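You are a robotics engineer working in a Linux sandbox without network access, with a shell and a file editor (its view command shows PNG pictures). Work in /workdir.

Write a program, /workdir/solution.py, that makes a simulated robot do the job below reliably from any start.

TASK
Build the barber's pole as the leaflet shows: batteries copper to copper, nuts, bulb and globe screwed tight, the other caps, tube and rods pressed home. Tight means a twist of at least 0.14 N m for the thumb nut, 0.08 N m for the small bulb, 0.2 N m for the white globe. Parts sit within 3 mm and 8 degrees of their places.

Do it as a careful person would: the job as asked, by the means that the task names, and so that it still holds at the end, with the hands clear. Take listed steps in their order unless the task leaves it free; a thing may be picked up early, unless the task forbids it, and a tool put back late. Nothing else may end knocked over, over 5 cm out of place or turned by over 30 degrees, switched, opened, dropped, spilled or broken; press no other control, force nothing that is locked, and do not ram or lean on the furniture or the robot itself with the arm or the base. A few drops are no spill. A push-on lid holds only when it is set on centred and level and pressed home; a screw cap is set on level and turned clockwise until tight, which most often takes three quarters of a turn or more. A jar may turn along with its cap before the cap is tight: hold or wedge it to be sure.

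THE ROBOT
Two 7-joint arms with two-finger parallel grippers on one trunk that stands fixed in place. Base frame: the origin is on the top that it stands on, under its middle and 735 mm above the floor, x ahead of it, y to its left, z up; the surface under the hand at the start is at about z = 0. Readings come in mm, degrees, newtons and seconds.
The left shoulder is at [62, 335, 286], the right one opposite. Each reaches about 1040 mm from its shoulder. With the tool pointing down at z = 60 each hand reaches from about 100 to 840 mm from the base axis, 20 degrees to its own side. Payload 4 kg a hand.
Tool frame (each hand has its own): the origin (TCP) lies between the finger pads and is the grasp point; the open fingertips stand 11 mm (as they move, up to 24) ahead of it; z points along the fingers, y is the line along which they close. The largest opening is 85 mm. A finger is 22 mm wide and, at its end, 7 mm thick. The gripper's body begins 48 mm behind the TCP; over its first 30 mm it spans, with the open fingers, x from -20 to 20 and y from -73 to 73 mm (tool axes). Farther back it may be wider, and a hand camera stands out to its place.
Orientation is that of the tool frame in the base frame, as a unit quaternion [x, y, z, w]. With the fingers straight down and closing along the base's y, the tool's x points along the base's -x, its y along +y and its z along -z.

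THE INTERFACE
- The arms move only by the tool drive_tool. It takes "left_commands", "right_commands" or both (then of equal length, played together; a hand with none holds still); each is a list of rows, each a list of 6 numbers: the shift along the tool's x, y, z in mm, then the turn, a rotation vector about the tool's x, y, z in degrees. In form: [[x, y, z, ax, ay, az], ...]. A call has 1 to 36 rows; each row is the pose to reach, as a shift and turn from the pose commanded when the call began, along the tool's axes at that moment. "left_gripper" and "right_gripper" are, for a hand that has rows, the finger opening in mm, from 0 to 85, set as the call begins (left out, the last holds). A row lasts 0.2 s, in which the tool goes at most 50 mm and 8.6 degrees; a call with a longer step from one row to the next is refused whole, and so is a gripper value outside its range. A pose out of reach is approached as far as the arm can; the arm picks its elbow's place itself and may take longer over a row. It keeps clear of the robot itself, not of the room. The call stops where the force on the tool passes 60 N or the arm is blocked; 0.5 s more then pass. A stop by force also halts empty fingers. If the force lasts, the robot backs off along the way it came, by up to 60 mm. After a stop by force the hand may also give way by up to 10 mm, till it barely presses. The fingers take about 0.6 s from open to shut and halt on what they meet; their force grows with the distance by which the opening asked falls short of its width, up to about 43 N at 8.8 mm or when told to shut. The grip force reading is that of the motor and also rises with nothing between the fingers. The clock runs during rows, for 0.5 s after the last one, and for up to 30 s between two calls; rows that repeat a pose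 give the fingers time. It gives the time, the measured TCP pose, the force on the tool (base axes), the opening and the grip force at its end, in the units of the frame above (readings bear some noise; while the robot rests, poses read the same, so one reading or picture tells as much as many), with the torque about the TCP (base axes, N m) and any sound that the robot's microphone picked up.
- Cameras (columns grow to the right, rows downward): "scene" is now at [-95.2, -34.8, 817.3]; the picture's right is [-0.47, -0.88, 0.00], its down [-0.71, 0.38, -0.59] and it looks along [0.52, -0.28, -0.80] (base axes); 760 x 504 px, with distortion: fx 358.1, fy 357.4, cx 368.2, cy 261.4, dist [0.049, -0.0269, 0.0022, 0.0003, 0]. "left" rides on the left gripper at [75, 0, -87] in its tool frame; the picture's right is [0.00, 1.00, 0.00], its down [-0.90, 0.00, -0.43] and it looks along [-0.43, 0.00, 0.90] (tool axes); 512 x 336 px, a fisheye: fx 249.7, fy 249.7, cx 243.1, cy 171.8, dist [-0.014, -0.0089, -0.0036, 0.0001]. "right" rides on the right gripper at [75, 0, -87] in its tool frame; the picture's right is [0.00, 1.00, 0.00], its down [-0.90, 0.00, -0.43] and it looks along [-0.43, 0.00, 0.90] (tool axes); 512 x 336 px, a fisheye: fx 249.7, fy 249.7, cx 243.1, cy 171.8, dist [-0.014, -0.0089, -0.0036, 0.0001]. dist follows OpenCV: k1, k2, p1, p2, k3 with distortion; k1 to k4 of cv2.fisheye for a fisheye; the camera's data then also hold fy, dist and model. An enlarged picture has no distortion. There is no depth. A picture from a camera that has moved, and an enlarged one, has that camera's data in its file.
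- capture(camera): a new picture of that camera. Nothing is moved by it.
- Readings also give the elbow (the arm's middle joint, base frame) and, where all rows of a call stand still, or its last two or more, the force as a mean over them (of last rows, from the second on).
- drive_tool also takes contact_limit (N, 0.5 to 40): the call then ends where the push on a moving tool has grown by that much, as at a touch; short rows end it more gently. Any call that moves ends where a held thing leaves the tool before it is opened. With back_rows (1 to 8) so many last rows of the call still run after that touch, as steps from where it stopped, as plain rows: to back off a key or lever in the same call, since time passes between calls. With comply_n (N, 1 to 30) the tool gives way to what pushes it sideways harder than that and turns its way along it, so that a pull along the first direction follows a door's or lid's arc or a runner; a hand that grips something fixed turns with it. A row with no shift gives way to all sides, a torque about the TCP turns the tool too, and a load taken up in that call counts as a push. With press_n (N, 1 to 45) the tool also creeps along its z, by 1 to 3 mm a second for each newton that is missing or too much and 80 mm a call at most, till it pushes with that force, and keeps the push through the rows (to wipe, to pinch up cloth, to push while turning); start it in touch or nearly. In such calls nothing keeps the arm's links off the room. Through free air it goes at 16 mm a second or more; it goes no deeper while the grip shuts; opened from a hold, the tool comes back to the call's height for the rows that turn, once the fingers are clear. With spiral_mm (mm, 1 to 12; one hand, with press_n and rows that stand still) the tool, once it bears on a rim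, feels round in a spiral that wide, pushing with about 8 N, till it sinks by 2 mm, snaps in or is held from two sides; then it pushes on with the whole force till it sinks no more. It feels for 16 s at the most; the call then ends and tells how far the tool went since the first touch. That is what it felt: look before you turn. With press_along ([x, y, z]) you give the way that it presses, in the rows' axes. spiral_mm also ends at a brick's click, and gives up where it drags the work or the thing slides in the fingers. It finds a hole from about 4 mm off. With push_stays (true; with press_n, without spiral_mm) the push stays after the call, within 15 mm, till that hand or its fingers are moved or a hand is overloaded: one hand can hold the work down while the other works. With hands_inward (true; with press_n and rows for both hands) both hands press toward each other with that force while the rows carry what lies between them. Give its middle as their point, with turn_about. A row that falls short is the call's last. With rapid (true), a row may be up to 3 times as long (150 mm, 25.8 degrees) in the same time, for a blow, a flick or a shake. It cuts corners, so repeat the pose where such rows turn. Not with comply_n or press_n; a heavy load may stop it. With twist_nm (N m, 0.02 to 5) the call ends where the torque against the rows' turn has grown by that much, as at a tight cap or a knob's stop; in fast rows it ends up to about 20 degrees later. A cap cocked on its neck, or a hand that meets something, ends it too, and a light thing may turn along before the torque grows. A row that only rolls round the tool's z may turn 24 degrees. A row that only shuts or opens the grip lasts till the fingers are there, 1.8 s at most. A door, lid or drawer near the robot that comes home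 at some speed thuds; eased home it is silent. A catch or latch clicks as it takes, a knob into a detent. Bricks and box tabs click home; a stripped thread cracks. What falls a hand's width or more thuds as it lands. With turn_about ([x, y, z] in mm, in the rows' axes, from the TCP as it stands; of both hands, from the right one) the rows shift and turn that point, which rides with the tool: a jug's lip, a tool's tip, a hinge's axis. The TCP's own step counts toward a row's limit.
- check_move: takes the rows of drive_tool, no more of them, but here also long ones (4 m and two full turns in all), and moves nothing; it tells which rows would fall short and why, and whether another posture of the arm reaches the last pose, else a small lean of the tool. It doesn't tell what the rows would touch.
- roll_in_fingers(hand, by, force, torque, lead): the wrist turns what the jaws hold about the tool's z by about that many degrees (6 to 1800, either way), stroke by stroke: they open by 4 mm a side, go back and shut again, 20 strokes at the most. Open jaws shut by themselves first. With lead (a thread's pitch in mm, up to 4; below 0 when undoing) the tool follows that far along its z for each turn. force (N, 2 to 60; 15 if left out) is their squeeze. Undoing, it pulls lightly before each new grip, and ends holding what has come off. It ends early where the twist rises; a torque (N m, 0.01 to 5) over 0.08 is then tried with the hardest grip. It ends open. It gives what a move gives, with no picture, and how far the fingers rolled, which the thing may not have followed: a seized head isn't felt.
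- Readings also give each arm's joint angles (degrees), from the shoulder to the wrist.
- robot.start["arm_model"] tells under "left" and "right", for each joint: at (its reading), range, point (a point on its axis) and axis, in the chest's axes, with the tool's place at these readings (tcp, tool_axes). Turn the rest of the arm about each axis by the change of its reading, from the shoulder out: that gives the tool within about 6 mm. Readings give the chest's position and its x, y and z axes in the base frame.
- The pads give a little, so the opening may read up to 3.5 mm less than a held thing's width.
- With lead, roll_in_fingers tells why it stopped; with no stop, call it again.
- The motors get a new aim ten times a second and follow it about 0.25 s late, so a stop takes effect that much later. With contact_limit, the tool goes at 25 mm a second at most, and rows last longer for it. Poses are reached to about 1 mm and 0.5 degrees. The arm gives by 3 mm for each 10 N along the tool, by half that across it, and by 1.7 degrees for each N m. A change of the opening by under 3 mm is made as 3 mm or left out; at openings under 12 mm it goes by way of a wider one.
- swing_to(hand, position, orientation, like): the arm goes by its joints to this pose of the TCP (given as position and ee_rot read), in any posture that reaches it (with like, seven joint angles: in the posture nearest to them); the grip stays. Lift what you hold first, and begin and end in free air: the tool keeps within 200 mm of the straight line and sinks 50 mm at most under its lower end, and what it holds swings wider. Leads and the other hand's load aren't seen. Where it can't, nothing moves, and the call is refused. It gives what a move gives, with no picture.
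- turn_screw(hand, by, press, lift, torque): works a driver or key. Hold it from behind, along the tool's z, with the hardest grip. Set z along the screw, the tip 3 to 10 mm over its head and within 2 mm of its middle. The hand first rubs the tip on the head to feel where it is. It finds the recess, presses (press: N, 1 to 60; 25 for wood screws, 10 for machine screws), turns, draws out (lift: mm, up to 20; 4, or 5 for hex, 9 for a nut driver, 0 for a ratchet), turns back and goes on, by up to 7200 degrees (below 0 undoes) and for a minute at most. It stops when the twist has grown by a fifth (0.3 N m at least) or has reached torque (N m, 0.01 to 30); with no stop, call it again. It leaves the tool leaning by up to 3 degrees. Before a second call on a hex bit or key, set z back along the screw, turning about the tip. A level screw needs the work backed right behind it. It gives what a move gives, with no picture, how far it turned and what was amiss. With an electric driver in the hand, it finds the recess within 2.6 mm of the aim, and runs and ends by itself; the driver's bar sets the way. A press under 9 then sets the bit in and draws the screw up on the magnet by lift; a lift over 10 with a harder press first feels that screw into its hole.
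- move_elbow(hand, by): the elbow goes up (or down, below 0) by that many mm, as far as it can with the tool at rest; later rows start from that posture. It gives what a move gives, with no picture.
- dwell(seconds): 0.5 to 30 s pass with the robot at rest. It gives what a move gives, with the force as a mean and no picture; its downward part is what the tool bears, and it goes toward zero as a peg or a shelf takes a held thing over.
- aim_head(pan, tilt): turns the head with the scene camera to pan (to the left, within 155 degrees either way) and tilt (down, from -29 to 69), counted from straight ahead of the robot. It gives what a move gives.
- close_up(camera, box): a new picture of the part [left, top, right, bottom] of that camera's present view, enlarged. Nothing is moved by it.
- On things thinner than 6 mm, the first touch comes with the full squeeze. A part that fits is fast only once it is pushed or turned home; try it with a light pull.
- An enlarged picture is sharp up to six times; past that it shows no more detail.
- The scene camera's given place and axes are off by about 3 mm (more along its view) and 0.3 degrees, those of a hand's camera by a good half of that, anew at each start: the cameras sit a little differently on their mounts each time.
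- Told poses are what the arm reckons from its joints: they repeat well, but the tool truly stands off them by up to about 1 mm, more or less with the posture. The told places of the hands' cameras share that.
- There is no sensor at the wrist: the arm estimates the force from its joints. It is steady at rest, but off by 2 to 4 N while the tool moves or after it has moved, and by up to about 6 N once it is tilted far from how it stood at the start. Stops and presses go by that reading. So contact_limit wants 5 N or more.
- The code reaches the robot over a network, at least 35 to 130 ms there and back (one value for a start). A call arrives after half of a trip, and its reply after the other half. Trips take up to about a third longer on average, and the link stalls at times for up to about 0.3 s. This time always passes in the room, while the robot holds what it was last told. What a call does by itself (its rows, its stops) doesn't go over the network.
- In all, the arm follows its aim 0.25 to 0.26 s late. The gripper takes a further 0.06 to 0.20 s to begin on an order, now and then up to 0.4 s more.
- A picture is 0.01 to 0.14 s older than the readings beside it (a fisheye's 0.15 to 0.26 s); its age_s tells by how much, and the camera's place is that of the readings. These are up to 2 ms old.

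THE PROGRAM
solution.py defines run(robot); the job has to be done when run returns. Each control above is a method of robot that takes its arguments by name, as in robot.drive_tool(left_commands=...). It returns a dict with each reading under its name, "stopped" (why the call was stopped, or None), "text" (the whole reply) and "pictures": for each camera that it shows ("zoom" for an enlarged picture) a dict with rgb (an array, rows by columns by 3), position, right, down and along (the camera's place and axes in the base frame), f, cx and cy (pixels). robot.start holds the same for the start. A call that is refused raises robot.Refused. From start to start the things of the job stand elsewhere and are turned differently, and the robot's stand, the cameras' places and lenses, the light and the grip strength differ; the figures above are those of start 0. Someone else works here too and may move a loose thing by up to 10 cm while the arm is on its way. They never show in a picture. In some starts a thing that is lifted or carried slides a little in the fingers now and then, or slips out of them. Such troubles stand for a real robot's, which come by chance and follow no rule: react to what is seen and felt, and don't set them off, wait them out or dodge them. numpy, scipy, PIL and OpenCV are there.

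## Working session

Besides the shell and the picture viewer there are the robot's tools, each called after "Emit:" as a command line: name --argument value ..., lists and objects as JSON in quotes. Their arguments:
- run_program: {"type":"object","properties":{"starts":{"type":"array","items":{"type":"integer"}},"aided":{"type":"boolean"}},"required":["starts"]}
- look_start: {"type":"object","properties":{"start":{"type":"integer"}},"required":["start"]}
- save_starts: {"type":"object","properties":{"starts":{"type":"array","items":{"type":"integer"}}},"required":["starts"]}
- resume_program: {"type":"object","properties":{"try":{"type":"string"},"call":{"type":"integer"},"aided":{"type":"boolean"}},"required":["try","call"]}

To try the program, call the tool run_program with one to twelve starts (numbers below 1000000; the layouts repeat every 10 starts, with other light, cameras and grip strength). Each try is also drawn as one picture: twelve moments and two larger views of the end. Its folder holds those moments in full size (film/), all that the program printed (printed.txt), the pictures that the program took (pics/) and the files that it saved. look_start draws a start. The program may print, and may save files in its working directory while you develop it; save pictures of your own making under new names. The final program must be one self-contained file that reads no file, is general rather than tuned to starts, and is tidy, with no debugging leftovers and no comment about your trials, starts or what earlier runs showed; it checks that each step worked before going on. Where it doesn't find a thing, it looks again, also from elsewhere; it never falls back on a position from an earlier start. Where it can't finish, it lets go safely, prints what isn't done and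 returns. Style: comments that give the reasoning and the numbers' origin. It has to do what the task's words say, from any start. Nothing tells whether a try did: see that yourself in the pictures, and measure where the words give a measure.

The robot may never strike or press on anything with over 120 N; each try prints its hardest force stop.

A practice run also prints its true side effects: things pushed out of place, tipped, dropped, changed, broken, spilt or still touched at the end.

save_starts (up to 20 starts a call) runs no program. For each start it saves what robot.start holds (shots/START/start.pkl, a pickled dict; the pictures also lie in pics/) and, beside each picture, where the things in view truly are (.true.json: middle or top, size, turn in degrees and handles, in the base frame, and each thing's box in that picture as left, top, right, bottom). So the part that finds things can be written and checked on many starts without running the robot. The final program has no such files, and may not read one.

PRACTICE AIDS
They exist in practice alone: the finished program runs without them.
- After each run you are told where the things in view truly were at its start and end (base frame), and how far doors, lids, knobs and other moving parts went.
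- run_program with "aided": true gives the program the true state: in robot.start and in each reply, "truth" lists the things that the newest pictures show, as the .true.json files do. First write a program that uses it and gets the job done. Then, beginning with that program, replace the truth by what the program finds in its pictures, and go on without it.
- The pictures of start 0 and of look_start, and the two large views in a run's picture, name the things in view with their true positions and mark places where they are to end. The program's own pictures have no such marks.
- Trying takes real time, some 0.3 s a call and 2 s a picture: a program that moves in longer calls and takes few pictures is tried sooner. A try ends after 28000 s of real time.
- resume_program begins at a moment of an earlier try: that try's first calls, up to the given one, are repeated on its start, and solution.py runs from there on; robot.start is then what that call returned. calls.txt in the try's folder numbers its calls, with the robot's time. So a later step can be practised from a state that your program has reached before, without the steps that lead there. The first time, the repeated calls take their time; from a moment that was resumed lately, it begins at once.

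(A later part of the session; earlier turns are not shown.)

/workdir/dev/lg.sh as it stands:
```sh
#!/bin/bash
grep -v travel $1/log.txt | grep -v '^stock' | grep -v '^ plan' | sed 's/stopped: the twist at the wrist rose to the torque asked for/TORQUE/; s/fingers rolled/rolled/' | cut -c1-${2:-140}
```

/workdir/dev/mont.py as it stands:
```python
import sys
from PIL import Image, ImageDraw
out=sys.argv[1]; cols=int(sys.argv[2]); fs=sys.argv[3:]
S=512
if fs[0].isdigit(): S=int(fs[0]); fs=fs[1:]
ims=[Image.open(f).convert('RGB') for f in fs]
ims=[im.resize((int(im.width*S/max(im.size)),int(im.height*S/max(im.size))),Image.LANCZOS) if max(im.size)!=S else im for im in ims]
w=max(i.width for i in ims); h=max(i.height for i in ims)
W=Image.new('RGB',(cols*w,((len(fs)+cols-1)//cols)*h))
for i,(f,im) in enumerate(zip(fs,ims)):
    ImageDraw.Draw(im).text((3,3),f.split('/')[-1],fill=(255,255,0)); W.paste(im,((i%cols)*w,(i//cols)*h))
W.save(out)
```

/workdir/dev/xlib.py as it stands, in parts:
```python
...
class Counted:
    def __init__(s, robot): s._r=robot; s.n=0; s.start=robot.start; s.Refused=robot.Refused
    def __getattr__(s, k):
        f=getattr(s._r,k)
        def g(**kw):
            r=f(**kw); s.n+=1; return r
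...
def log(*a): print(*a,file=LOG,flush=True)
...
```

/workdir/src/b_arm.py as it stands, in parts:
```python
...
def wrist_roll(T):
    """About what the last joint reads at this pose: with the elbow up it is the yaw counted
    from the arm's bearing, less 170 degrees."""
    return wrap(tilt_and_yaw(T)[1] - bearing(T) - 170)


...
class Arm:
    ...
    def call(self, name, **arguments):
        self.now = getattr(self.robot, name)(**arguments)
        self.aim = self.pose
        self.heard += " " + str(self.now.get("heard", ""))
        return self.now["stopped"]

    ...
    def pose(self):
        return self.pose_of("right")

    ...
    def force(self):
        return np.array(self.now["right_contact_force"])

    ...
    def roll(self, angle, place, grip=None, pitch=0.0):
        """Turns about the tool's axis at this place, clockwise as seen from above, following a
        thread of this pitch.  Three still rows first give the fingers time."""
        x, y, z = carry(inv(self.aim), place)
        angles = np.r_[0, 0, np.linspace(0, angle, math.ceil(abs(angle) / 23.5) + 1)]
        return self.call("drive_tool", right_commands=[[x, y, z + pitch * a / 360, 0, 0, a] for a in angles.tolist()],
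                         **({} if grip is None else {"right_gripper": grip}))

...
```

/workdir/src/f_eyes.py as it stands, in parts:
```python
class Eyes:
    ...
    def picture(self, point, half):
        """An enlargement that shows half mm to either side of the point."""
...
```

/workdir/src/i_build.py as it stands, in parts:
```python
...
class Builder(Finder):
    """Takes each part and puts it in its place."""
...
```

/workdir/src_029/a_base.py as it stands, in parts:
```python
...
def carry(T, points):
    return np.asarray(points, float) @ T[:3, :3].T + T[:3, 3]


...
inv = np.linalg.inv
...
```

```bash
cd /workdir; dev/lg.sh runs/034_start61 220 | grep -v 'close look\|eased\|still there\|in hand\| work ' | sed -n '/== 14/,$p' | head -70; sed -n '405,460p' runs/034_start61/calls.txt | cut -c1-220
```

```text
== 14 the blue top plate #380 t812
 sight 0.58 [ 0.1 -0.4] 0.1
 marks 0.64 [0.  0.3] -0.1
  touch #395 [ 0.1 -0.   1.2] F1  
  press16 #396 [ 0.3  0.  -0.1] F16  heard: snap
 inspect 0.76 [-0.1  0.1 -0.5]  ['snap']
== 15 the lamp holder #400 t844
 sight 0.72 [-0.1  0.2] -0.1
  touch #415 [-0.   0.  12.9] F6  
  press16 #416 [0.1 0.1 0.8] F7  heard: snap
 inspect 0.86 [ 0. -0. -0.]  ['snap']
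== 16 the bulb #420 t876
 sight 0.65 [-0.2 -0.2] -0.1
 marks 0.72 [0.2 0.2] 0.0
  touch #435 [-0.   0.8  6.6] F0  
 rolls -140 140
    Z foot(435 -248 z0 y140 t0) motor(435 -248 z12 y140 t0) battery(408 -279 z9 y140 t11) battery(462 -216 z10 y-40 t11) cover(436 -248 z13 y141 t0) drum(435 -247 z55 y120 t0) sign(217 137 z5 y126 t0) nut(484 -289 z46 y1
  roll t928 #440 [ 0.5  0.4 -2.4] F1  rolled: 330.0 | strokes: 3
    Z foot(435 -248 z0 y140 t0) motor(435 -248 z12 y140 t0) battery(408 -279 z9 y140 t11) battery(462 -216 z10 y-40 t11) cover(436 -248 z13 y141 t0) drum(435 -247 z55 y120 t0) sign(217 137 z5 y126 t0) nut(484 -289 z46 y1
  roll t959 #442 [-0.2 -0.  -4.5] F1  rolled: 330.0 | strokes: 4
    Z foot(435 -248 z0 y140 t0) motor(435 -248 z12 y140 t0) battery(408 -279 z9 y140 t11) battery(462 -216 z10 y-40 t11) cover(436 -248 z13 y141 t0) drum(435 -247 z55 y120 t0) sign(217 137 z5 y126 t0) nut(484 -289 z46 y1
  roll t981 #444 [ 0.5 -0.5 -6.8] F1  rolled: 330.0 | strokes: 3
    Z foot(435 -248 z0 y140 t0) motor(435 -248 z12 y140 t0) battery(408 -279 z9 y140 t11) battery(462 -216 z10 y-40 t11) cover(436 -248 z13 y141 t0) drum(435 -247 z55 y120 t0) sign(217 137 z5 y126 t0) nut(484 -289 z46 y1
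  roll t1009 #446 [-0.2 -0.4 -7.9] F-1  heard: pop, pop, pop, pop, pop | rolled: 144.0 | strokes: 3 | stopped: it has come off its thread and is still held
TROUBLE the bulb does not come tight [ 436. -248.  232.] 
SKIP the bulb could not be put in its place
== 17 the white globe #448 t1011
TROUBLE the hand finds no free way [255.   4.   0.] 
== 17 the white globe #450 t1014
TROUBLE the hand finds no free way [255.   4.   0.] 
== 17 the white globe #452 t1016
TROUBLE the hand finds no free way [255.   4.   0.] 
GAVE UP the white globe could not be put in its place
405 855.0 s drive_tool
406 855.1 s close_up
407 857.1 s drive_tool
408 858.4 s drive_tool
409 858.5 s close_up
410 859.6 s drive_tool
411 866.3 s drive_tool
412 866.5 s close_up
413 866.7 s close_up
414 867.8 s drive_tool
415 870.3 s drive_tool
416 872.1 s drive_tool
417 872.9 s drive_tool
418 874.0 s drive_tool
419 875.6 s drive_tool
420 875.7 s close_up
421 878.7 s drive_tool
422 878.8 s close_up
423 883.1 s drive_tool
424 883.2 s close_up
425 885.8 s drive_tool
426 885.9 s close_up
427 888.4 s drive_tool
428 889.5 s drive_tool
429 889.6 s close_up
430 890.9 s drive_tool
431 897.8 s drive_tool
432 898.0 s close_up
433 898.2 s close_up
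434 899.3 s drive_tool
435 901.6 s drive_tool
436 902.9 s drive_tool
437 903.9 s drive_tool
438 906.0 s drive_tool
439 927.8 s roll_in_fingers
440 927.9 s close_up
441 959.1 s roll_in_fingers
442 959.2 s close_up
443 981.1 s roll_in_fingers
444 981.2 s close_up
445 1008.7 s roll_in_fingers
446 1008.8 s close_up
447 1009.9 s drive_tool
448 1011.1 s drive_tool
449 1012.6 s drive_tool
450 1013.8 s drive_tool
451 1014.9 s drive_tool
452 1016.1 s drive_tool
453 1017.2 s drive_tool
454 1018.4 s drive_tool
```

```bash
cd /workdir; ls runs/034_start61 runs/034_start61/film; ls runs/034_start61/pics | tail -20; ls pics | head -50; ls x; ls dev
```

```text
runs/034_start61:
calls.txt
film
film.png
log.txt
pics
printed.txt
solution.py

runs/034_start61/film:
00_0s.png
01_27s.png
02_92s.png
03_124s.png
04_181s.png
05_232s.png
06_337s.png
07_425s.png
08_590s.png
09_734s.png
10_959s.png
11_1018s.png
469_zoom.json
469_zoom.png
471_zoom.json
471_zoom.png
473_zoom.json
473_zoom.png
476_zoom.json
476_zoom.png
479_zoom.json
479_zoom.png
480_zoom.json
480_zoom.png
488_zoom.json
488_zoom.png
491_zoom.json
491_zoom.png
493_zoom.json
493_zoom.png
495_zoom.json
495_zoom.png
a.png
b.png
c.png
leaf.png
m.png
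m0.png
m1.png
m2.png
e1.py
e10.py
e11.py
e12.py
e13.py
e14.py
e15.py
e16.py
e17.py
e2.py
e3.py
e4.py
e5.py
e6.py
e7.py
e8.py
e9.py
full.py
M0.pkl
S.py
circ.py
fake.py
layouts.json
leaf.py
lg.sh
lib0.py
meas.py
mk.sh
mont.py
rz.py
sub.py
t1.py
t10.py
t11.py
t12.py
t13.py
t14.py
t15.py
t16.py
t17.py
t18.py
t19.py
t2.py
t20.py
t21.py
t22.py
t23.py
t24.py
t25.py
t26.py
t27.py
t3.py
t4.py
t5.py
t6.py
t7.py
t8.py
t9.py
xlib.py
```

View /workdir/pics/leaf.png

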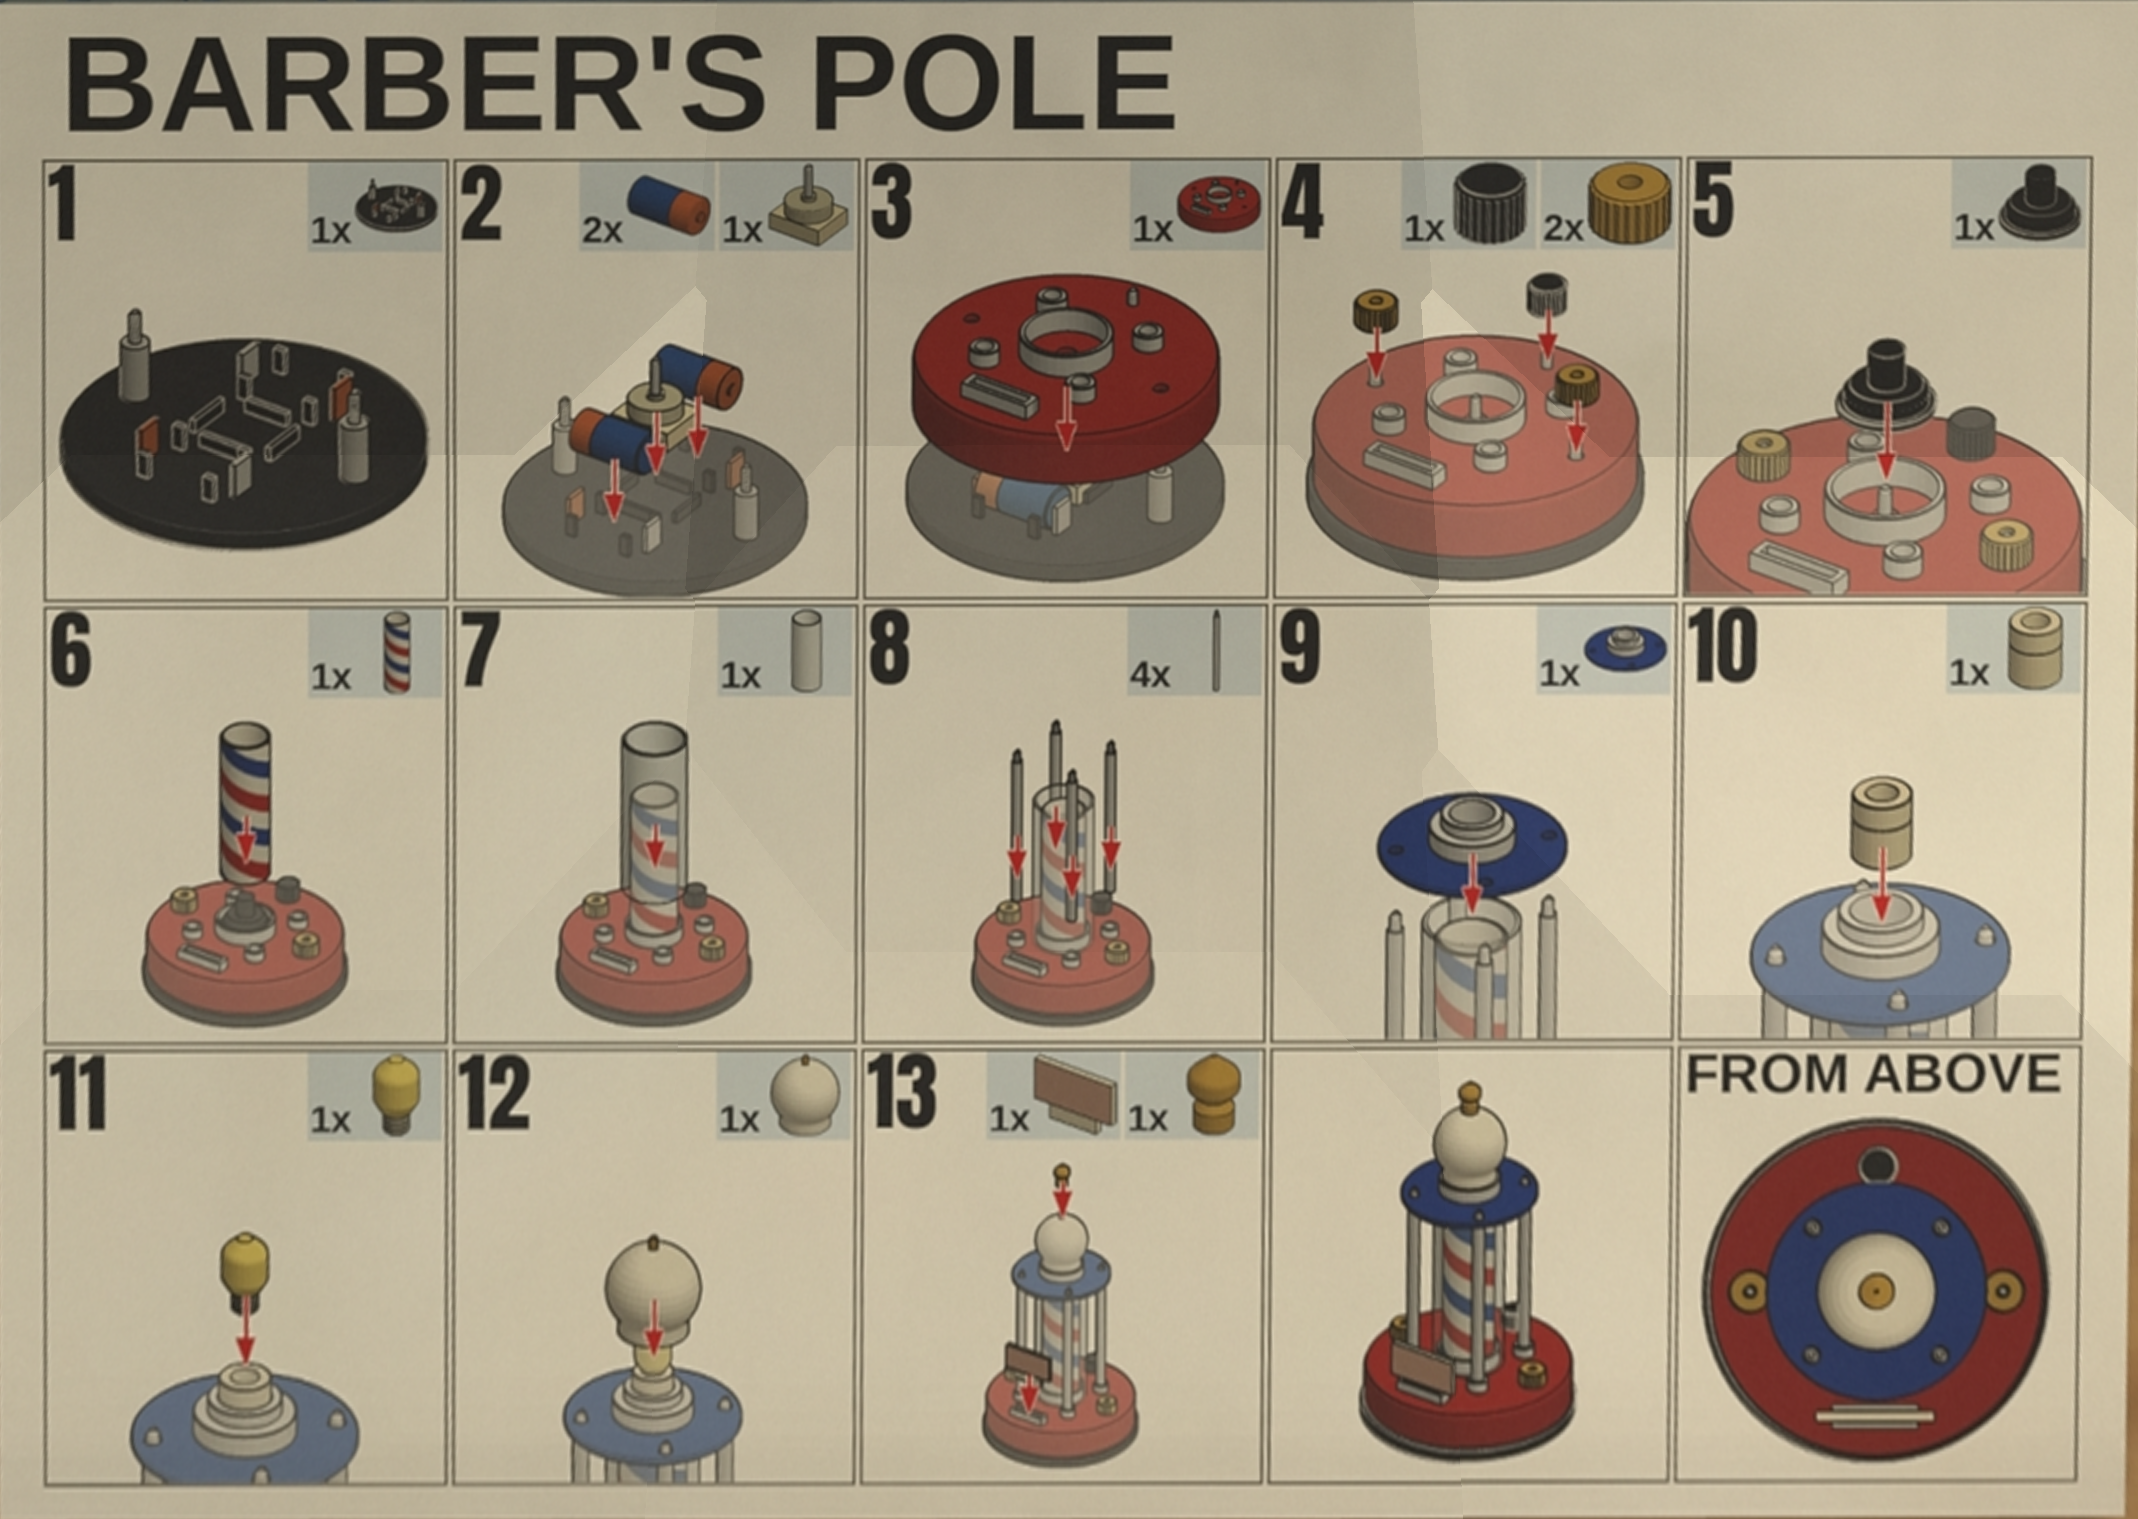

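```bash
cd /workdir; cat runs/034_start61/printed.txt | tail -30; ls runs/034_start61/pics | sed -n '1,400p' | grep png | tr '\n' ' '
```

```text
the bulb does not come tight
the hand finds no free way
the hand finds no free way
the hand finds no free way
trouble the white globe could not be put in its place
000_left.png 000_right.png 000_scene.png 007_zoom.png 010_zoom.png 012_zoom.png 015_zoom.png 017_zoom.png 020_zoom.png 022_zoom.png 025_zoom.png 028_zoom.png 030_zoom.png 033_zoom.png 035_zoom.png 038_zoom.png 040_zoom.png 043_zoom.png 045_zoom.png 048_zoom.png 050_zoom.png 052_zoom.png 055_zoom.png 059_zoom.png 061_zoom.png 065_zoom.png 070_zoom.png 071_zoom.png 077_zoom.png 081_zoom.png 083_zoom.png 086_zoom.png 089_zoom.png 093_zoom.png 094_zoom.png 099_zoom.png 102_zoom.png 104_zoom.png 106_zoom.png 110_zoom.png 113_zoom.png 114_zoom.png 121_zoom.png 123_zoom.png 125_zoom.png 128_zoom.png 131_zoom.png 134_zoom.png 135_zoom.png 141_zoom.png 143_zoom.png 146_zoom.png 148_zoom.png 151_zoom.png 154_zoom.png 155_zoom.png 187_zoom.png 189_zoom.png 192_zoom.png 194_zoom.png 197_zoom.png 200_zoom.png 201_zoom.png 232_zoom.png 234_zoom.png 236_zoom.png 238_zoom.png 241_zoom.png 244_zoom.png 245_zoom.png 253_zoom.png 255_zoom.png 257_zoom.png 259_zoom.png 262_zoom.png 265_zoom.png 266_zoom.png 275_zoom.png 277_zoom.png 279_zoom.png 281_zoom.png 284_zoom.png 287_zoom.png 288_zoom.png 294_zoom.png 296_zoom.png 298_zoom.png 300_zoom.png 303_zoom.png 307_zoom.png 308_zoom.png 329_zoom.png 331_zoom.png 333_zoom.png 335_zoom.png 338_zoom.png 341_zoom.png 342_zoom.png 343_zoom.png 347_zoom.png 350_zoom.png 352_zoom.png 359_zoom.png 362_zoom.png 364_zoom.png 366_zoom.png 369_zoom.png 373_zoom.png 374_zoom.png 375_zoom.png 382_zoom.png 384_zoom.png 386_zoom.png 388_zoom.png 391_zoom.png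 394_zoom.png 395_zoom.png 396_zoom.png 404_zoom.png 406_zoom.png 408_zoom.png 410_zoom.png 413_zoom.png 416_zoom.png 417_zoom.png 418_zoom.png 425_zoom.png 428_zoom.png 430_zoom.png 432_zoom.png 435_zoom.png 438_zoom.png 439_zoom.png 446_zoom.png 448_zoom.png 450_zoom.png 452_zoom.png 455_zoom.png 459_zoom.png 460_zoom.png 467_zoom.png 469_zoom.png 471_zoom.png 473_zoom.png 476_zoom.png 479_zoom.png 480_zoom.png 488_zoom.png 491_zoom.png 493_zoom.png 495_zoom.png 
```

```bash
cd /workdir; cat x/e17.py; cat x/e16.py | head -40; cat dev/mk.sh; cat dev/lg.sh; head -c 1500 runs/034_start61/log.txt
```

```text
def run(robot):
    b=Builder(Counted(robot)); arm=b.arm; data=[]; rng=np.random.default_rng(int(abs(robot.start['right_position'][0])*10))
    arm.park_left(); arm.go(backed(arm.aim, 400)); arm.swing(b.survey_pose(*b.SURVEY[0]))
    def rel(d,n,still):
        l=arm.pose[:3,:3].T@np.array(d,float)
        arm.call('drive_tool',right_commands=[[*(l*min((k+1)/n,1)),0,0,0] for k in range(n+still)]); return arm.pose
    arm.go(shift(430,-220,300)@turn(z=190)@DOWN)
    for k in range(10):
        G=shift(430+rng.uniform(-30,30),-220+rng.uniform(-30,30),215)@turn(z=190+rng.uniform(-70,70))@DOWN
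        arm.go(shift(z=40)@G,shift(z=14)@G); P=[arm.pose]; arm.call('dwell',seconds=.6); P.append(arm.pose)
        P.append(rel([0,0,-9],2,2)); c=[]
        e=(P[-1]-G)[:2,3]; c.append(-e if k%2 else 0*e); P.append(rel([*c[-1],-3],2,2))
        e=(P[-1]-G)[:2,3]; c.append(-e if k%2 else rng.uniform(-1,1,2)); P.append(rel([*c[-1],-3],2,2))
        P.append(rel([0,0,-4],2,2))
        data.append((G,P,c))
    pickle.dump(data,open('data.pkl','wb'))
def run(robot):
    b=Builder(Counted(robot)); arm=b.arm
    t=[t for t in robot.start['truth'] if 'foot' in t['name']][0]
    F=upright(*t['centre'][:2],0,t['yaw']); data=[]
    arm.park_left(); arm.go(backed(arm.aim, 400)); arm.swing(b.survey_pose(*b.SURVEY[0]))
    ahead=bearing(F@DOWN)+170; middle=carry(F,[0,0,12])
    def look(tag,G):
        for k in range(2):
            b.eyes.picture(middle,110)
            data.append(dict(tag=tag,k=k,n=arm.robot.n,goal=G,aim=arm.aim,pose=arm.pose,joints=arm.now['right_joint angles'],F=F))
            if k==0: aim=arm.aim; arm.call('dwell',seconds=0.8); arm.aim=aim
    first=True
    for yaw,h,aside in ((-120,240,60),(-120,240,0),(-120,130,0),(0,130,0),(120,130,0),(120,240,0),(0,240,0),(0,240,-60)):
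        G=shift(*middle)@turn(z=ahead)@shift(aside,0,h)@turn(z=yaw)@DOWN
        if first: arm.go(backed(G,arm.aim[2,3])); first=False
        arm.go(G); look('tcp',G)
    for yaw in (-130,-45,45,130):
        G=camera_at(middle+[0,0,215],ahead+yaw)
        arm.go(G); look('cam',G)
    pickle.dump(data,open('data.pkl','wb'))
#!/bin/bash
# mk.sh experiment.py  -> solution.py
cd /workdir; cat src/[a-y]_*.py dev/xlib.py $1 > solution.py; python -m py_compile solution.py && wc -l solution.py
#!/bin/bash
grep -v travel $1/log.txt | grep -v '^stock' | grep -v '^ plan' | sed 's/stopped: the twist at the wrist rose to the torque asked for/TORQUE/; s/fingers rolled/rolled/' | cut -c1-${2:-140}
  travel 429 [429, 429] 429
  travel 429 [429, 429] 429
  travel 428 [428, 428] 429
  travel 428 [428, 428] 429
  travel 428 [428, 428] 429
  travel 428 [428, 428] 436
  travel 436 [436, 436] 436
  travel 435 [435, 435] 436
stock 1.27 white globe [255.   4.] 0
stock 1.25 striped drum [ 292. -304.] 0
stock 1.22 blue top plate [333. -95.] 43
stock 1.19 sign [215. 138.] 126
stock 1.16 thumb nut [ 677. -268.] 0
stock 1.15 lamp holder [481. -84.] 0
stock 1.06 red cover [ 571. -427.] 119
stock 1.06 thumb nut [ 693. -324.] 0
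stock 1.06 bulb [387.   3.] 0
stock 1.02 motor [ 606. -220.] 136
stock 1.01 brass finial [338.  58.] 0
stock 0.97 switch cap [320.  96.] 0
stock 0.95 iron foot [ 434. -247.] 140
stock 0.94 drive disc [ 764. -454.] 0
stock 0.93 guard rod [116.  12.] 0
stock 0.84 guard rod [172. -45.] 0
stock 0.84 guard rod [144. -16.] 0
stock 0.84 clear tube [ 154. -253.] 0
stock 0.82 guard rod [200. -73.] 0
stock 0.77 battery [ 688. -564.] 133
stock 0.47 battery [ 650. -599.] 132
  travel 436 [436, 188] 188
 close look iron foot [(0.66, [437.5, -249.3], 139.8)]
  travel 188 [188, 132] 132
  travel 132 [132, 132] 132
  travel 132 [132, 132] 252
  travel 251 [251, 132] 132
  travel 131 [131, 131] 132
  travel 132 [132, 132] 252
  travel 252 [252, 132] 132
  travel 132 [132, 132] 132
  travel 132 [132, 132] 132
  travel 131 [131, 131] 252
 mount fit 10 rms 0.62
 mount fit 10 rms 0.58
mount [1.74 0.1  1.41] [0.06 0.06 0.09] [ 435.87 -248.01] 139.76
== 0 the battery #41 t105
 plan 34
```

```bash
cd /workdir; python dev/mont.py pics/m.png 3 500 runs/034_start61/pics/{479,480,488,491,493,495}_zoom.png
```

```text
(no output)
```

View /workdir/pics/m.png

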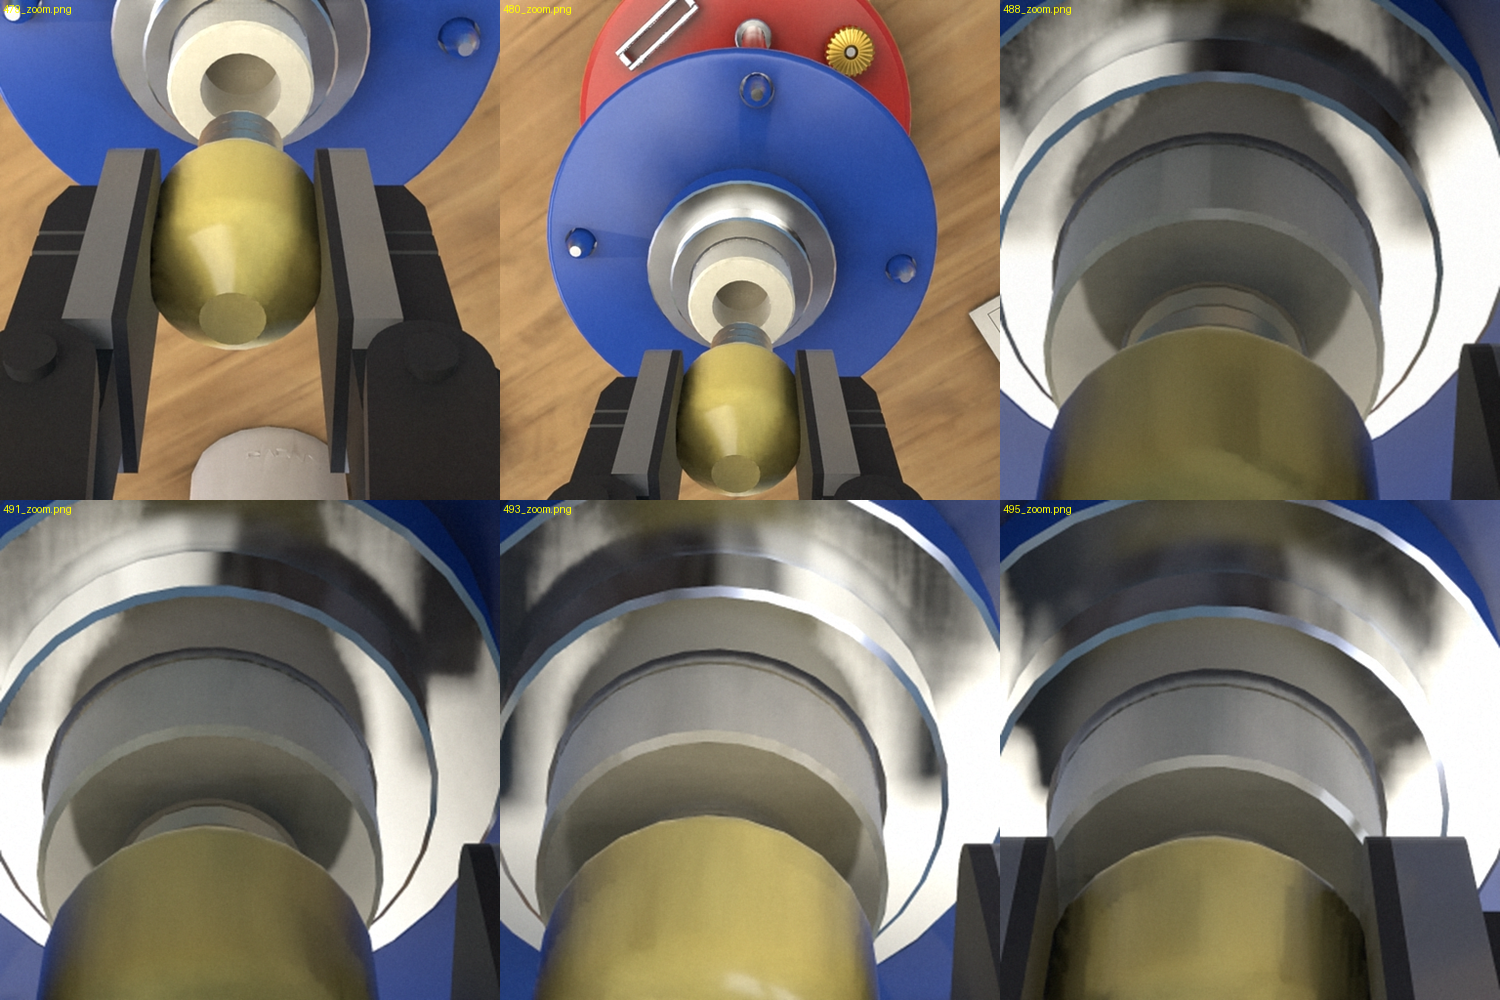

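```bash
cd /workdir; cat > x/e18.py <<'EOF'
def run(robot):
    b=Builder(Counted(robot)); arm=b.arm
    place=arm.pose[:3,3].copy(); log('start',place.round(1),wrist_roll(arm.pose),arm.opening,arm.now['right_ft_torque'],arm.force)
    def st(tag):
        n=arm.now
        log(tag,'#%d'%arm.robot.n,'Tz %.3f'%n['right_ft_torque'][2],'Txy',np.round(n['right_ft_torque'][:2],2),'F',arm.force.round(1),'p',(arm.pose[:3,3]-place).round(1),'w',arm.opening,'g',n['right_gripper_force'],
            ' '.join('%s(y%d t%d)'%(t['name'].split()[-1][:4],t['yaw'],t['tilt']) for t in n.get('truth',[]) if any(k in t['name'] for k in ('rod','tube','crown','holder','bulb'))),n.get('heard',''),n['stopped'] or '')
    def turnby(a,grip=None,dz=0):
        x,y,z=carry(inv(arm.aim),place+[0,0,dz]); k=math.ceil(abs(a)/12)
        rows=[[x,y,z,0,0,0]]*(2 if grip else 0)+[[x,y,z,0,0,a*min(i+1,k)/k] for i in range(k+2)]
        arm.call('drive_tool',right_commands=rows,**({'right_gripper':grip} if grip else {}))
    total=0; dz=0; tight=False
    for stroke in range(7):
        arm.roll(wrist_roll(arm.pose)-120,place+[0,0,dz],grip=32); st('back')
        b.eyes.picture(place+[0,0,-15],25)
        turnby(0.01,20.5,dz); st('shut'); t0=arm.now['right_ft_torque'][2]
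        for k in range(8):
            dz=max(dz-2.0*30/360,-6.5)
            turnby(30,None,dz); total+=30; st(' %d'%total)
            if 'pop' in arm.heard: return
            if abs(arm.now['right_ft_torque'][2]-t0)>0.1: tight=True; break
        if tight: break
    for grip in (20.5,19.5,18.5,17.5,16,14):
        turnby(0.01,32,dz); st('open'); arm.roll(wrist_roll(arm.pose)-60,place+[0,0,dz]); st('back'); b.eyes.picture(place+[0,0,-15],25)
        turnby(0.01,grip,dz); st('shut %.1f'%grip)
        for k in range(10):
            turnby(3,None,dz); st(' +%d'%(3*k+3))
            if 'pop' in arm.heard: return
EOF
dev/mk.sh x/e18.py
```

```text
1508 solution.py
```

Emit:
resume_program --try "034_start61" --call 438 --aided true

```text
start 61: the program crashed; ended at 906 s after 0 calls; force stops 0; side effects: none; picture: runs/035_start61/film.png
truly, at the start (base frame, mm): iron pole foot middle [436.0, -248.0, 30.0], turned 140.0 degrees; gear motor middle [606.0, -224.0, 24.0], turned 136.0 degrees; round battery middle [649.0, -601.0, 19.0], turned 132.0 degrees; round battery middle [688.0, -566.0, 19.0], turned 132.0 degrees; red pole cover middle [571.0, -430.0, 23.0], turned 119.0 degrees; striped drum middle [293.0, -307.0, 70.0], turned 120.0 degrees; open sign middle [217.0, 137.0, 25.0], turned 126.0 degrees; thumb nut middle [677.0, -270.0, 7.0], turned 168.0 degrees; thumb nut middle [693.0, -326.0, 7.0], turned 125.0 degrees; ribbed switch cap middle [324.0, 94.0, 8.0], turned 123.0 degrees; drive disc middle [763.0, -457.0, 15.0], turned 157.0 degrees; clear tube middle [156.0, -254.0, 80.0], turned 162.0 degrees; guard rod middle [202.0, -74.0, 92.0], turned 134.0 degrees; guard rod middle [174.0, -45.0, 92.0], turned 134.0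 degrees; guard rod middle [146.0, -16.0, 92.0], turned 134.0 degrees; guard rod middle [118.0, 12.0, 92.0], turned 134.0 degrees
truly, at the end (base frame, mm): iron pole foot middle [435.0, -248.0, 30.0], turned 140.0 degrees; gear motor middle [435.0, -248.0, 36.0], turned 140.0 degrees; round battery middle [408.0, -279.0, 25.0], turned 140.0 degrees; round battery middle [462.0, -216.0, 25.0], turned -40.0 degrees; red pole cover middle [436.0, -248.0, 37.0], turned 141.0 degrees; striped drum middle [435.0, -247.0, 125.0], turned 120.0 degrees; open sign middle [217.0, 137.0, 25.0], turned 126.0 degrees; thumb nut middle [484.0, -289.0, 53.0], turned 172.0 degrees; thumb nut middle [386.0, -207.0, 53.0], turned 125.0 degrees; ribbed switch cap middle [396.0, -297.0, 54.0], turned 75.0 degrees; drive disc middle [435.0, -248.0, 66.0], turned 177.0 degrees; clear tube middle [436.0, -248.0, 126.0], turned 133.0 degrees; guard rod middle [432.0, -202.0, 132.0], turned 95.0 degrees; guard rod middle [441.0, -294.0, 132.0], turned 84.0 degrees; guard rod middle [482.0, -243.0, 132.0], turned 64.0 degrees; guard rod middle [390.0, -252.0, 132.0], turned 143.0 degrees
Traceback (most recent call last):
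  File "solution.py", line 1482, in run
    b=Builder(Counted(robot)); arm=b.arm
  File "solution.py", line 987, in __init__
    self.eyes = Eyes(self.arm)
                ~~~~^^^^^^^^^^
  File "solution.py", line 778, in __init__
    self.lens = arm.robot.start["pictures"]["right"]
                ~~~~~~~~~~~~~~~~~~~~~~~~~~~^^^^^^^^^
KeyError: 'right'
```

```bash
cd /workdir; python - <<'EOF'
import re
s=open('dev/xlib.py').read()
s=s.replace("def __init__(s, robot): s._r=robot; s.n=0; s.start=robot.start; s.Refused=robot.Refused",
"""def __init__(s, robot):
        s._r=robot; s.n=0; s.start=robot.start; s.Refused=robot.Refused
        if 'right' not in s.start.get('pictures',{}):
            s.start=dict(s.start); s.start['pictures']=s.capture(camera='right')['pictures']""")
open('dev/xlib.py','w').write(s)
EOF
dev/mk.sh x/e18.py
```

```text
1511 solution.py
```

Emit:
resume_program --try "034_start61" --call 438 --aided true

```text
start 61: the program ran to its end; ended at 960 s after 39 calls; force stops 0; side effects: pole bulb is still touched; picture: runs/036_start61/film.png
truly, at the start (base frame, mm): iron pole foot middle [436.0, -248.0, 30.0], turned 140.0 degrees; gear motor middle [606.0, -224.0, 24.0], turned 136.0 degrees; round battery middle [649.0, -601.0, 19.0], turned 132.0 degrees; round battery middle [688.0, -566.0, 19.0], turned 132.0 degrees; red pole cover middle [571.0, -430.0, 23.0], turned 119.0 degrees; striped drum middle [293.0, -307.0, 70.0], turned 120.0 degrees; open sign middle [217.0, 137.0, 25.0], turned 126.0 degrees; thumb nut middle [677.0, -270.0, 7.0], turned 168.0 degrees; thumb nut middle [693.0, -326.0, 7.0], turned 125.0 degrees; ribbed switch cap middle [324.0, 94.0, 8.0], turned 123.0 degrees; drive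 disc middle [763.0, -457.0, 15.0], turned 157.0 degrees; clear tube middle [156.0, -254.0, 80.0], turned 162.0 degrees; guard rod middle [202.0, -74.0, 92.0], turned 134.0 degrees; guard rod middle [174.0, -45.0, 92.0], turned 134.0 degrees; guard rod middle [146.0, -16.0, 92.0], turned 134.0 degrees; guard rod middle [118.0, 12.0, 92.0], turned 134.0 degrees
truly, at the end (base frame, mm): iron pole foot middle [435.0, -248.0, 30.0], turned 140.0 degrees; red pole cover middle [436.0, -248.0, 37.0], turned 141.0 degrees; striped drum middle [435.0, -247.0, 125.0], turned 120.0 degrees; open sign middle [217.0, 137.0, 25.0], turned 126.0 degrees; thumb nut middle [386.0, -207.0, 53.0], turned 125.0 degrees; ribbed switch cap middle [396.0, -297.0, 54.0], turned 75.0 degrees; clear tube middle [436.0, -248.0, 126.0], turned 132.0 degrees; guard rod middle [432.0, -202.0, 132.0], turned 95.0 degrees; guard rod middle [441.0, -294.0, 132.0], turned 84.0 degrees; guard rod middle [482.0, -243.0, 132.0], turned 64.0 degrees; guard rod middle [390.0, -252.0, 132.0], turned 143.0 degrees; blue crown middle [435.0, -248.0, 216.0], turned 140.0 degrees; lamp holder middle [435.0, -248.0, 229.0], turned 121.0 degrees; small bulb middle [435.0, -248.0, 262.0], turned 14.0 degrees; white globe middle [257.0, 4.0, 35.0], turned 126.0 degrees; brass finial middle [340.0, 58.0, 14.0], turned 144.0 degrees
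```

```bash
cd /workdir; cut -c1-210 runs/036_start61/log.txt | sed 's/rod(/(/g; s/ None//'
```

```text
start [ 435.8 -248.5  282. ] 59.75441825059124 32.5 [0.25, 0.04, 0.0] [-0.6 -1.3 -1.7]
back #2 Tz 0.090 Txy [0.07 0.  ] F [0.1 0.1 1.1] p [ 0.5  0.8 -0.5] w 32.5 g 0.0 tube(y133 t0) (y95 t0) (y84 t0) (y64 t0) (y143 t0) crow(y140 t0) hold(y122 t1) bulb(y109 t1)  
shut #4 Tz 0.000 Txy [ 0.14 -0.07] F [0.  0.9 0.4] p [ 0.  -0.1  0. ] w 22.8 g 4.5 tube(y133 t0) (y95 t0) (y84 t0) (y64 t0) (y143 t0) crow(y140 t0) hold(y122 t1) bulb(y109 t1)  
 30 #5 Tz 0.200 Txy [ 0.19 -0.19] F [-1.1  0.1  0.3] p [-0.1 -0.2 -0.1] w 22.8 g 4.4 tube(y133 t0) (y95 t0) (y84 t0) (y64 t0) (y143 t0) crow(y141 t0) hold(y122 t1) bulb(y79 t1)  
open #6 Tz 0.120 Txy [ 0.3  -0.18] F [-1.9 -0.6  0.3] p [-0.1  0.   0.9] w 32.0 g 0.0 tube(y133 t0) (y95 t0) (y84 t0) (y64 t0) (y143 t0) crow(y140 t0) hold(y122 t1) bulb(y79 t1)  
back #7 Tz 0.140 Txy [ 0.22 -0.13] F [-0.7 -1.  -0.6] p [-0.1  0.2 -0.4] w 32.0 g 0.1 tube(y133 t0) (y95 t0) (y84 t0) (y64 t0) (y143 t0) crow(y140 t0) hold(y122 t1) bulb(y79 t1)  
shut 20.5 #9 Tz 0.090 Txy [ 0.19 -0.05] F [-0.5 -0.8 -0.5] p [ 0.2  0.1 -0.4] w 22.8 g 6.3 tube(y133 t0) (y95 t0) (y84 t0) (y64 t0) (y143 t0) crow(y140 t0) hold(y122 t1) bulb(y79 t1)  
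 +3 #10 Tz 0.130 Txy [ 0.12 -0.04] F [-0.5 -0.1 -1.4] p [ 0.1  0.1 -0.4] w 22.8 g 6.3 tube(y133 t0) (y95 t0) (y84 t0) (y64 t0) (y143 t0) crow(y140 t0) hold(y122 t1) bulb(y77 t1)  
 +6 #11 Tz -0.130 Txy [-0.08  0.  ] F [-0.4  0.9 -0.8] p [ 0.1  0.1 -0.4] w 22.8 g 6.4 tube(y133 t0) (y95 t0) (y84 t0) (y64 t0) (y143 t0) crow(y140 t0) hold(y122 t1) bulb(y74 t1)  
 +9 #12 Tz -0.020 Txy [-0.15  0.19] F [ 0.4  1.1 -1.1] p [ 0.1  0.1 -0.4] w 22.8 g 6.2 tube(y133 t0) (y95 t0) (y84 t0) (y64 t0) (y143 t0) crow(y140 t0) hold(y122 t1) bulb(y71 t1)  
 +12 #13 Tz 0.050 Txy [-0.18 -0.18] F [-0.6  1.5 -2.1] p [ 0.  -0.1 -0.4] w 22.8 g 6.6 tube(y133 t0) (y95 t0) (y84 t0) (y64 t0) (y143 t0) crow(y140 t0) hold(y122 t1) bulb(y68 t1)  
 +15 #14 Tz 0.180 Txy [ 0.28 -0.16] F [-0.4 -1.  -4.8] p [ 0.  -0.1 -0.4] w 22.8 g 6.5 tube(y133 t0) (y95 t0) (y84 t0) (y64 t0) (y143 t0) crow(y140 t0) hold(y122 t1) bulb(y65 t1)  
 +18 #15 Tz 0.000 Txy [ 0.25 -0.21] F [-1.7 -0.1 -3.4] p [ 0.   0.1 -0.3] w 22.8 g 6.3 tube(y133 t0) (y95 t0) (y84 t0) (y64 t0) (y143 t0) crow(y140 t0) hold(y122 t1) bulb(y62 t1)  
 +21 #16 Tz 0.000 Txy [ 0.29 -0.15] F [-0.7  0.9 -3. ] p [-0.3 -0.3 -0.1] w 22.8 g 6.5 tube(y133 t0) (y95 t0) (y84 t0) (y64 t0) (y143 t0) crow(y140 t0) hold(y122 t1) bulb(y59 t1)  
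 +24 #17 Tz 0.010 Txy [ 0.12 -0.26] F [-1.4  0.8 -2.7] p [-0.3 -0.3 -0.1] w 22.8 g 6.7 tube(y133 t0) (y95 t0) (y84 t0) (y64 t0) (y143 t0) crow(y140 t0) hold(y122 t1) bulb(y56 t1)  
 +27 #18 Tz 0.060 Txy [ 0.07 -0.35] F [-2.7 -0.4  0.1] p [0.2 0.2 0.1] w 22.8 g 5.9 tube(y133 t0) (y95 t0) (y84 t0) (y64 t0) (y143 t0) crow(y140 t0) hold(y122 t1) bulb(y53 t1)  
 +30 #19 Tz 0.020 Txy [ 0.26 -0.23] F [-1.9 -0.6  1.9] p [0.2 0.4 0.1] w 22.8 g 6.4 tube(y133 t0) (y95 t0) (y84 t0) (y64 t0) (y143 t0) crow(y140 t0) hold(y122 t0) bulb(y50 t0)  
open #20 Tz -0.020 Txy [ 0.14 -0.18] F [-1.9  0.1  1.5] p [ 0.1 -0.6 -0.1] w 32.0 g 0.0 tube(y133 t0) (y95 t0) (y84 t0) (y64 t0) (y143 t0) crow(y140 t0) hold(y122 t0) bulb(y50 t0)  
back #21 Tz 0.060 Txy [ 0.24 -0.33] F [-2.7 -1.1  0.3] p [-0.3  0.1  0.1] w 32.0 g 0.0 tube(y133 t0) (y95 t0) (y84 t0) (y64 t0) (y143 t0) crow(y140 t0) hold(y122 t0) bulb(y50 t0)  
shut 19.5 #23 Tz 0.010 Txy [ 0.31 -0.23] F [-2.1 -1.5 -0.2] p [-0.4  0.1 -0.5] w 22.8 g 5.7 tube(y133 t0) (y95 t0) (y84 t0) (y64 t0) (y143 t0) crow(y140 t0) hold(y122 t1) bulb(y50 t1)  
 +3 #24 Tz -0.010 Txy [ 0.29 -0.1 ] F [-4.  -0.5  0.7] p [ 0.   0.  -0.5] w 22.8 g 6.5 tube(y133 t0) (y95 t0) (y84 t0) (y64 t0) (y143 t0) crow(y140 t0) hold(y122 t0) bulb(y47 t0)  
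 +6 #25 Tz 0.170 Txy [ 0.08 -0.01] F [-1.  -0.1 -0.2] p [-0.1  0.1 -0.4] w 22.8 g 9.1 tube(y133 t0) (y95 t0) (y84 t0) (y64 t0) (y143 t0) crow(y140 t0) hold(y122 t0) bulb(y44 t0)  
 +9 #26 Tz 0.160 Txy [ 0.11 -0.2 ] F [-1.3 -0.2 -3.1] p [-0.2  0.1 -0.4] w 22.8 g 8.2 tube(y133 t0) (y95 t0) (y84 t0) (y64 t0) (y143 t0) crow(y140 t0) hold(y122 t0) bulb(y41 t0)  
 +12 #27 Tz 0.120 Txy [-0.02 -0.16] F [-1.8  0.6 -1. ] p [ 0.4 -0.1 -0.1] w 22.8 g 9.3 tube(y133 t0) (y95 t0) (y84 t0) (y64 t0) (y143 t0) crow(y140 t0) hold(y122 t0) bulb(y38 t1)  
 +15 #28 Tz 0.090 Txy [-0.06 -0.28] F [-2.   1.1  0. ] p [ 0.3 -0.1 -0.1] w 22.8 g 8.9 tube(y133 t0) (y95 t0) (y84 t0) (y64 t0) (y143 t0) crow(y140 t0) hold(y122 t0) bulb(y36 t1)  
 +18 #29 Tz 0.050 Txy [-0.18 -0.45] F [-0.4  0.6 -0.8] p [-0.2 -0.2 -0.1] w 22.8 g 8.6 tube(y133 t0) (y95 t0) (y84 t0) (y64 t0) (y143 t0) crow(y140 t0) hold(y122 t0) bulb(y33 t0)  
 +21 #30 Tz 0.030 Txy [-0.1  -0.31] F [-1.9  0.2  0.6] p [-0.1 -0.1 -0.1] w 22.8 g 8.9 tube(y133 t0) (y95 t0) (y84 t0) (y64 t0) (y143 t0) crow(y140 t0) hold(y122 t0) bulb(y29 t0)  
 +24 #31 Tz 0.010 Txy [ 0.24 -0.28] F [-2.7 -0.4  1.7] p [-0.1 -0.2 -0.1] w 22.8 g 8.5 tube(y133 t0) (y95 t0) (y84 t0) (y64 t0) (y143 t0) crow(y140 t0) hold(y122 t0) bulb(y27 t0)  
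 +27 #32 Tz 0.110 Txy [ 0.34 -0.1 ] F [-1.5 -1.1  0.5] p [-0.1 -0.1 -0.2] w 22.8 g 8.9 tube(y133 t0) (y95 t0) (y84 t0) (y64 t0) (y143 t0) crow(y140 t0) hold(y122 t0) bulb(y24 t0)  
 +30 #33 Tz 0.180 Txy [0.63 0.19] F [-0.2 -2.8  0.9] p [-0.1 -0.1 -0.2] w 22.8 g 9.5 tube(y133 t0) (y95 t0) (y84 t0) (y64 t0) (y143 t0) crow(y140 t0) hold(y122 t0) bulb(y20 t0)  
open #34 Tz 0.080 Txy [ 0.59 -0.18] F [-2.  -3.7  1.7] p [-0.1 -0.2 -0.3] w 31.6 g 0.1 tube(y133 t0) (y95 t0) (y84 t0) (y64 t0) (y143 t0) crow(y140 t0) hold(y122 t0) bulb(y20 t0)  
back #35 Tz 0.040 Txy [ 0.19 -0.32] F [-2.5 -1.1 -1.1] p [-0.1  0.8  0.4] w 31.6 g 0.0 tube(y133 t0) (y95 t0) (y84 t0) (y64 t0) (y143 t0) crow(y140 t0) hold(y122 t0) bulb(y20 t0)  
shut 18.5 #37 Tz 0.060 Txy [ 0.06 -0.23] F [-1.7  1.5 -0.7] p [ 1.   0.1 -0.7] w 22.8 g 12.5 tube(y133 t0) (y95 t0) (y84 t0) (y64 t0) (y143 t0) crow(y140 t0) hold(y122 t1) bulb(y20 t1)  
 +3 #38 Tz 0.060 Txy [ 0.31 -0.51] F [-0.5  0.8 -0.6] p [ 0.2 -0.3 -0.5] w 22.8 g 12.9 tube(y133 t0) (y95 t0) (y84 t0) (y64 t0) (y143 t0) crow(y140 t0) hold(y122 t1) bulb(y17 t1)  
 +6 #39 Tz 0.010 Txy [ 0.25 -0.35] F [-1.6 -0.5 -0.9] p [-0.8 -0.1 -0.3] w 22.8 g 12.4 tube(y132 t0) (y95 t0) (y84 t0) (y64 t0) (y143 t0) crow(y140 t0) hold(y121 t1) bulb(y14 t1) pop 
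```

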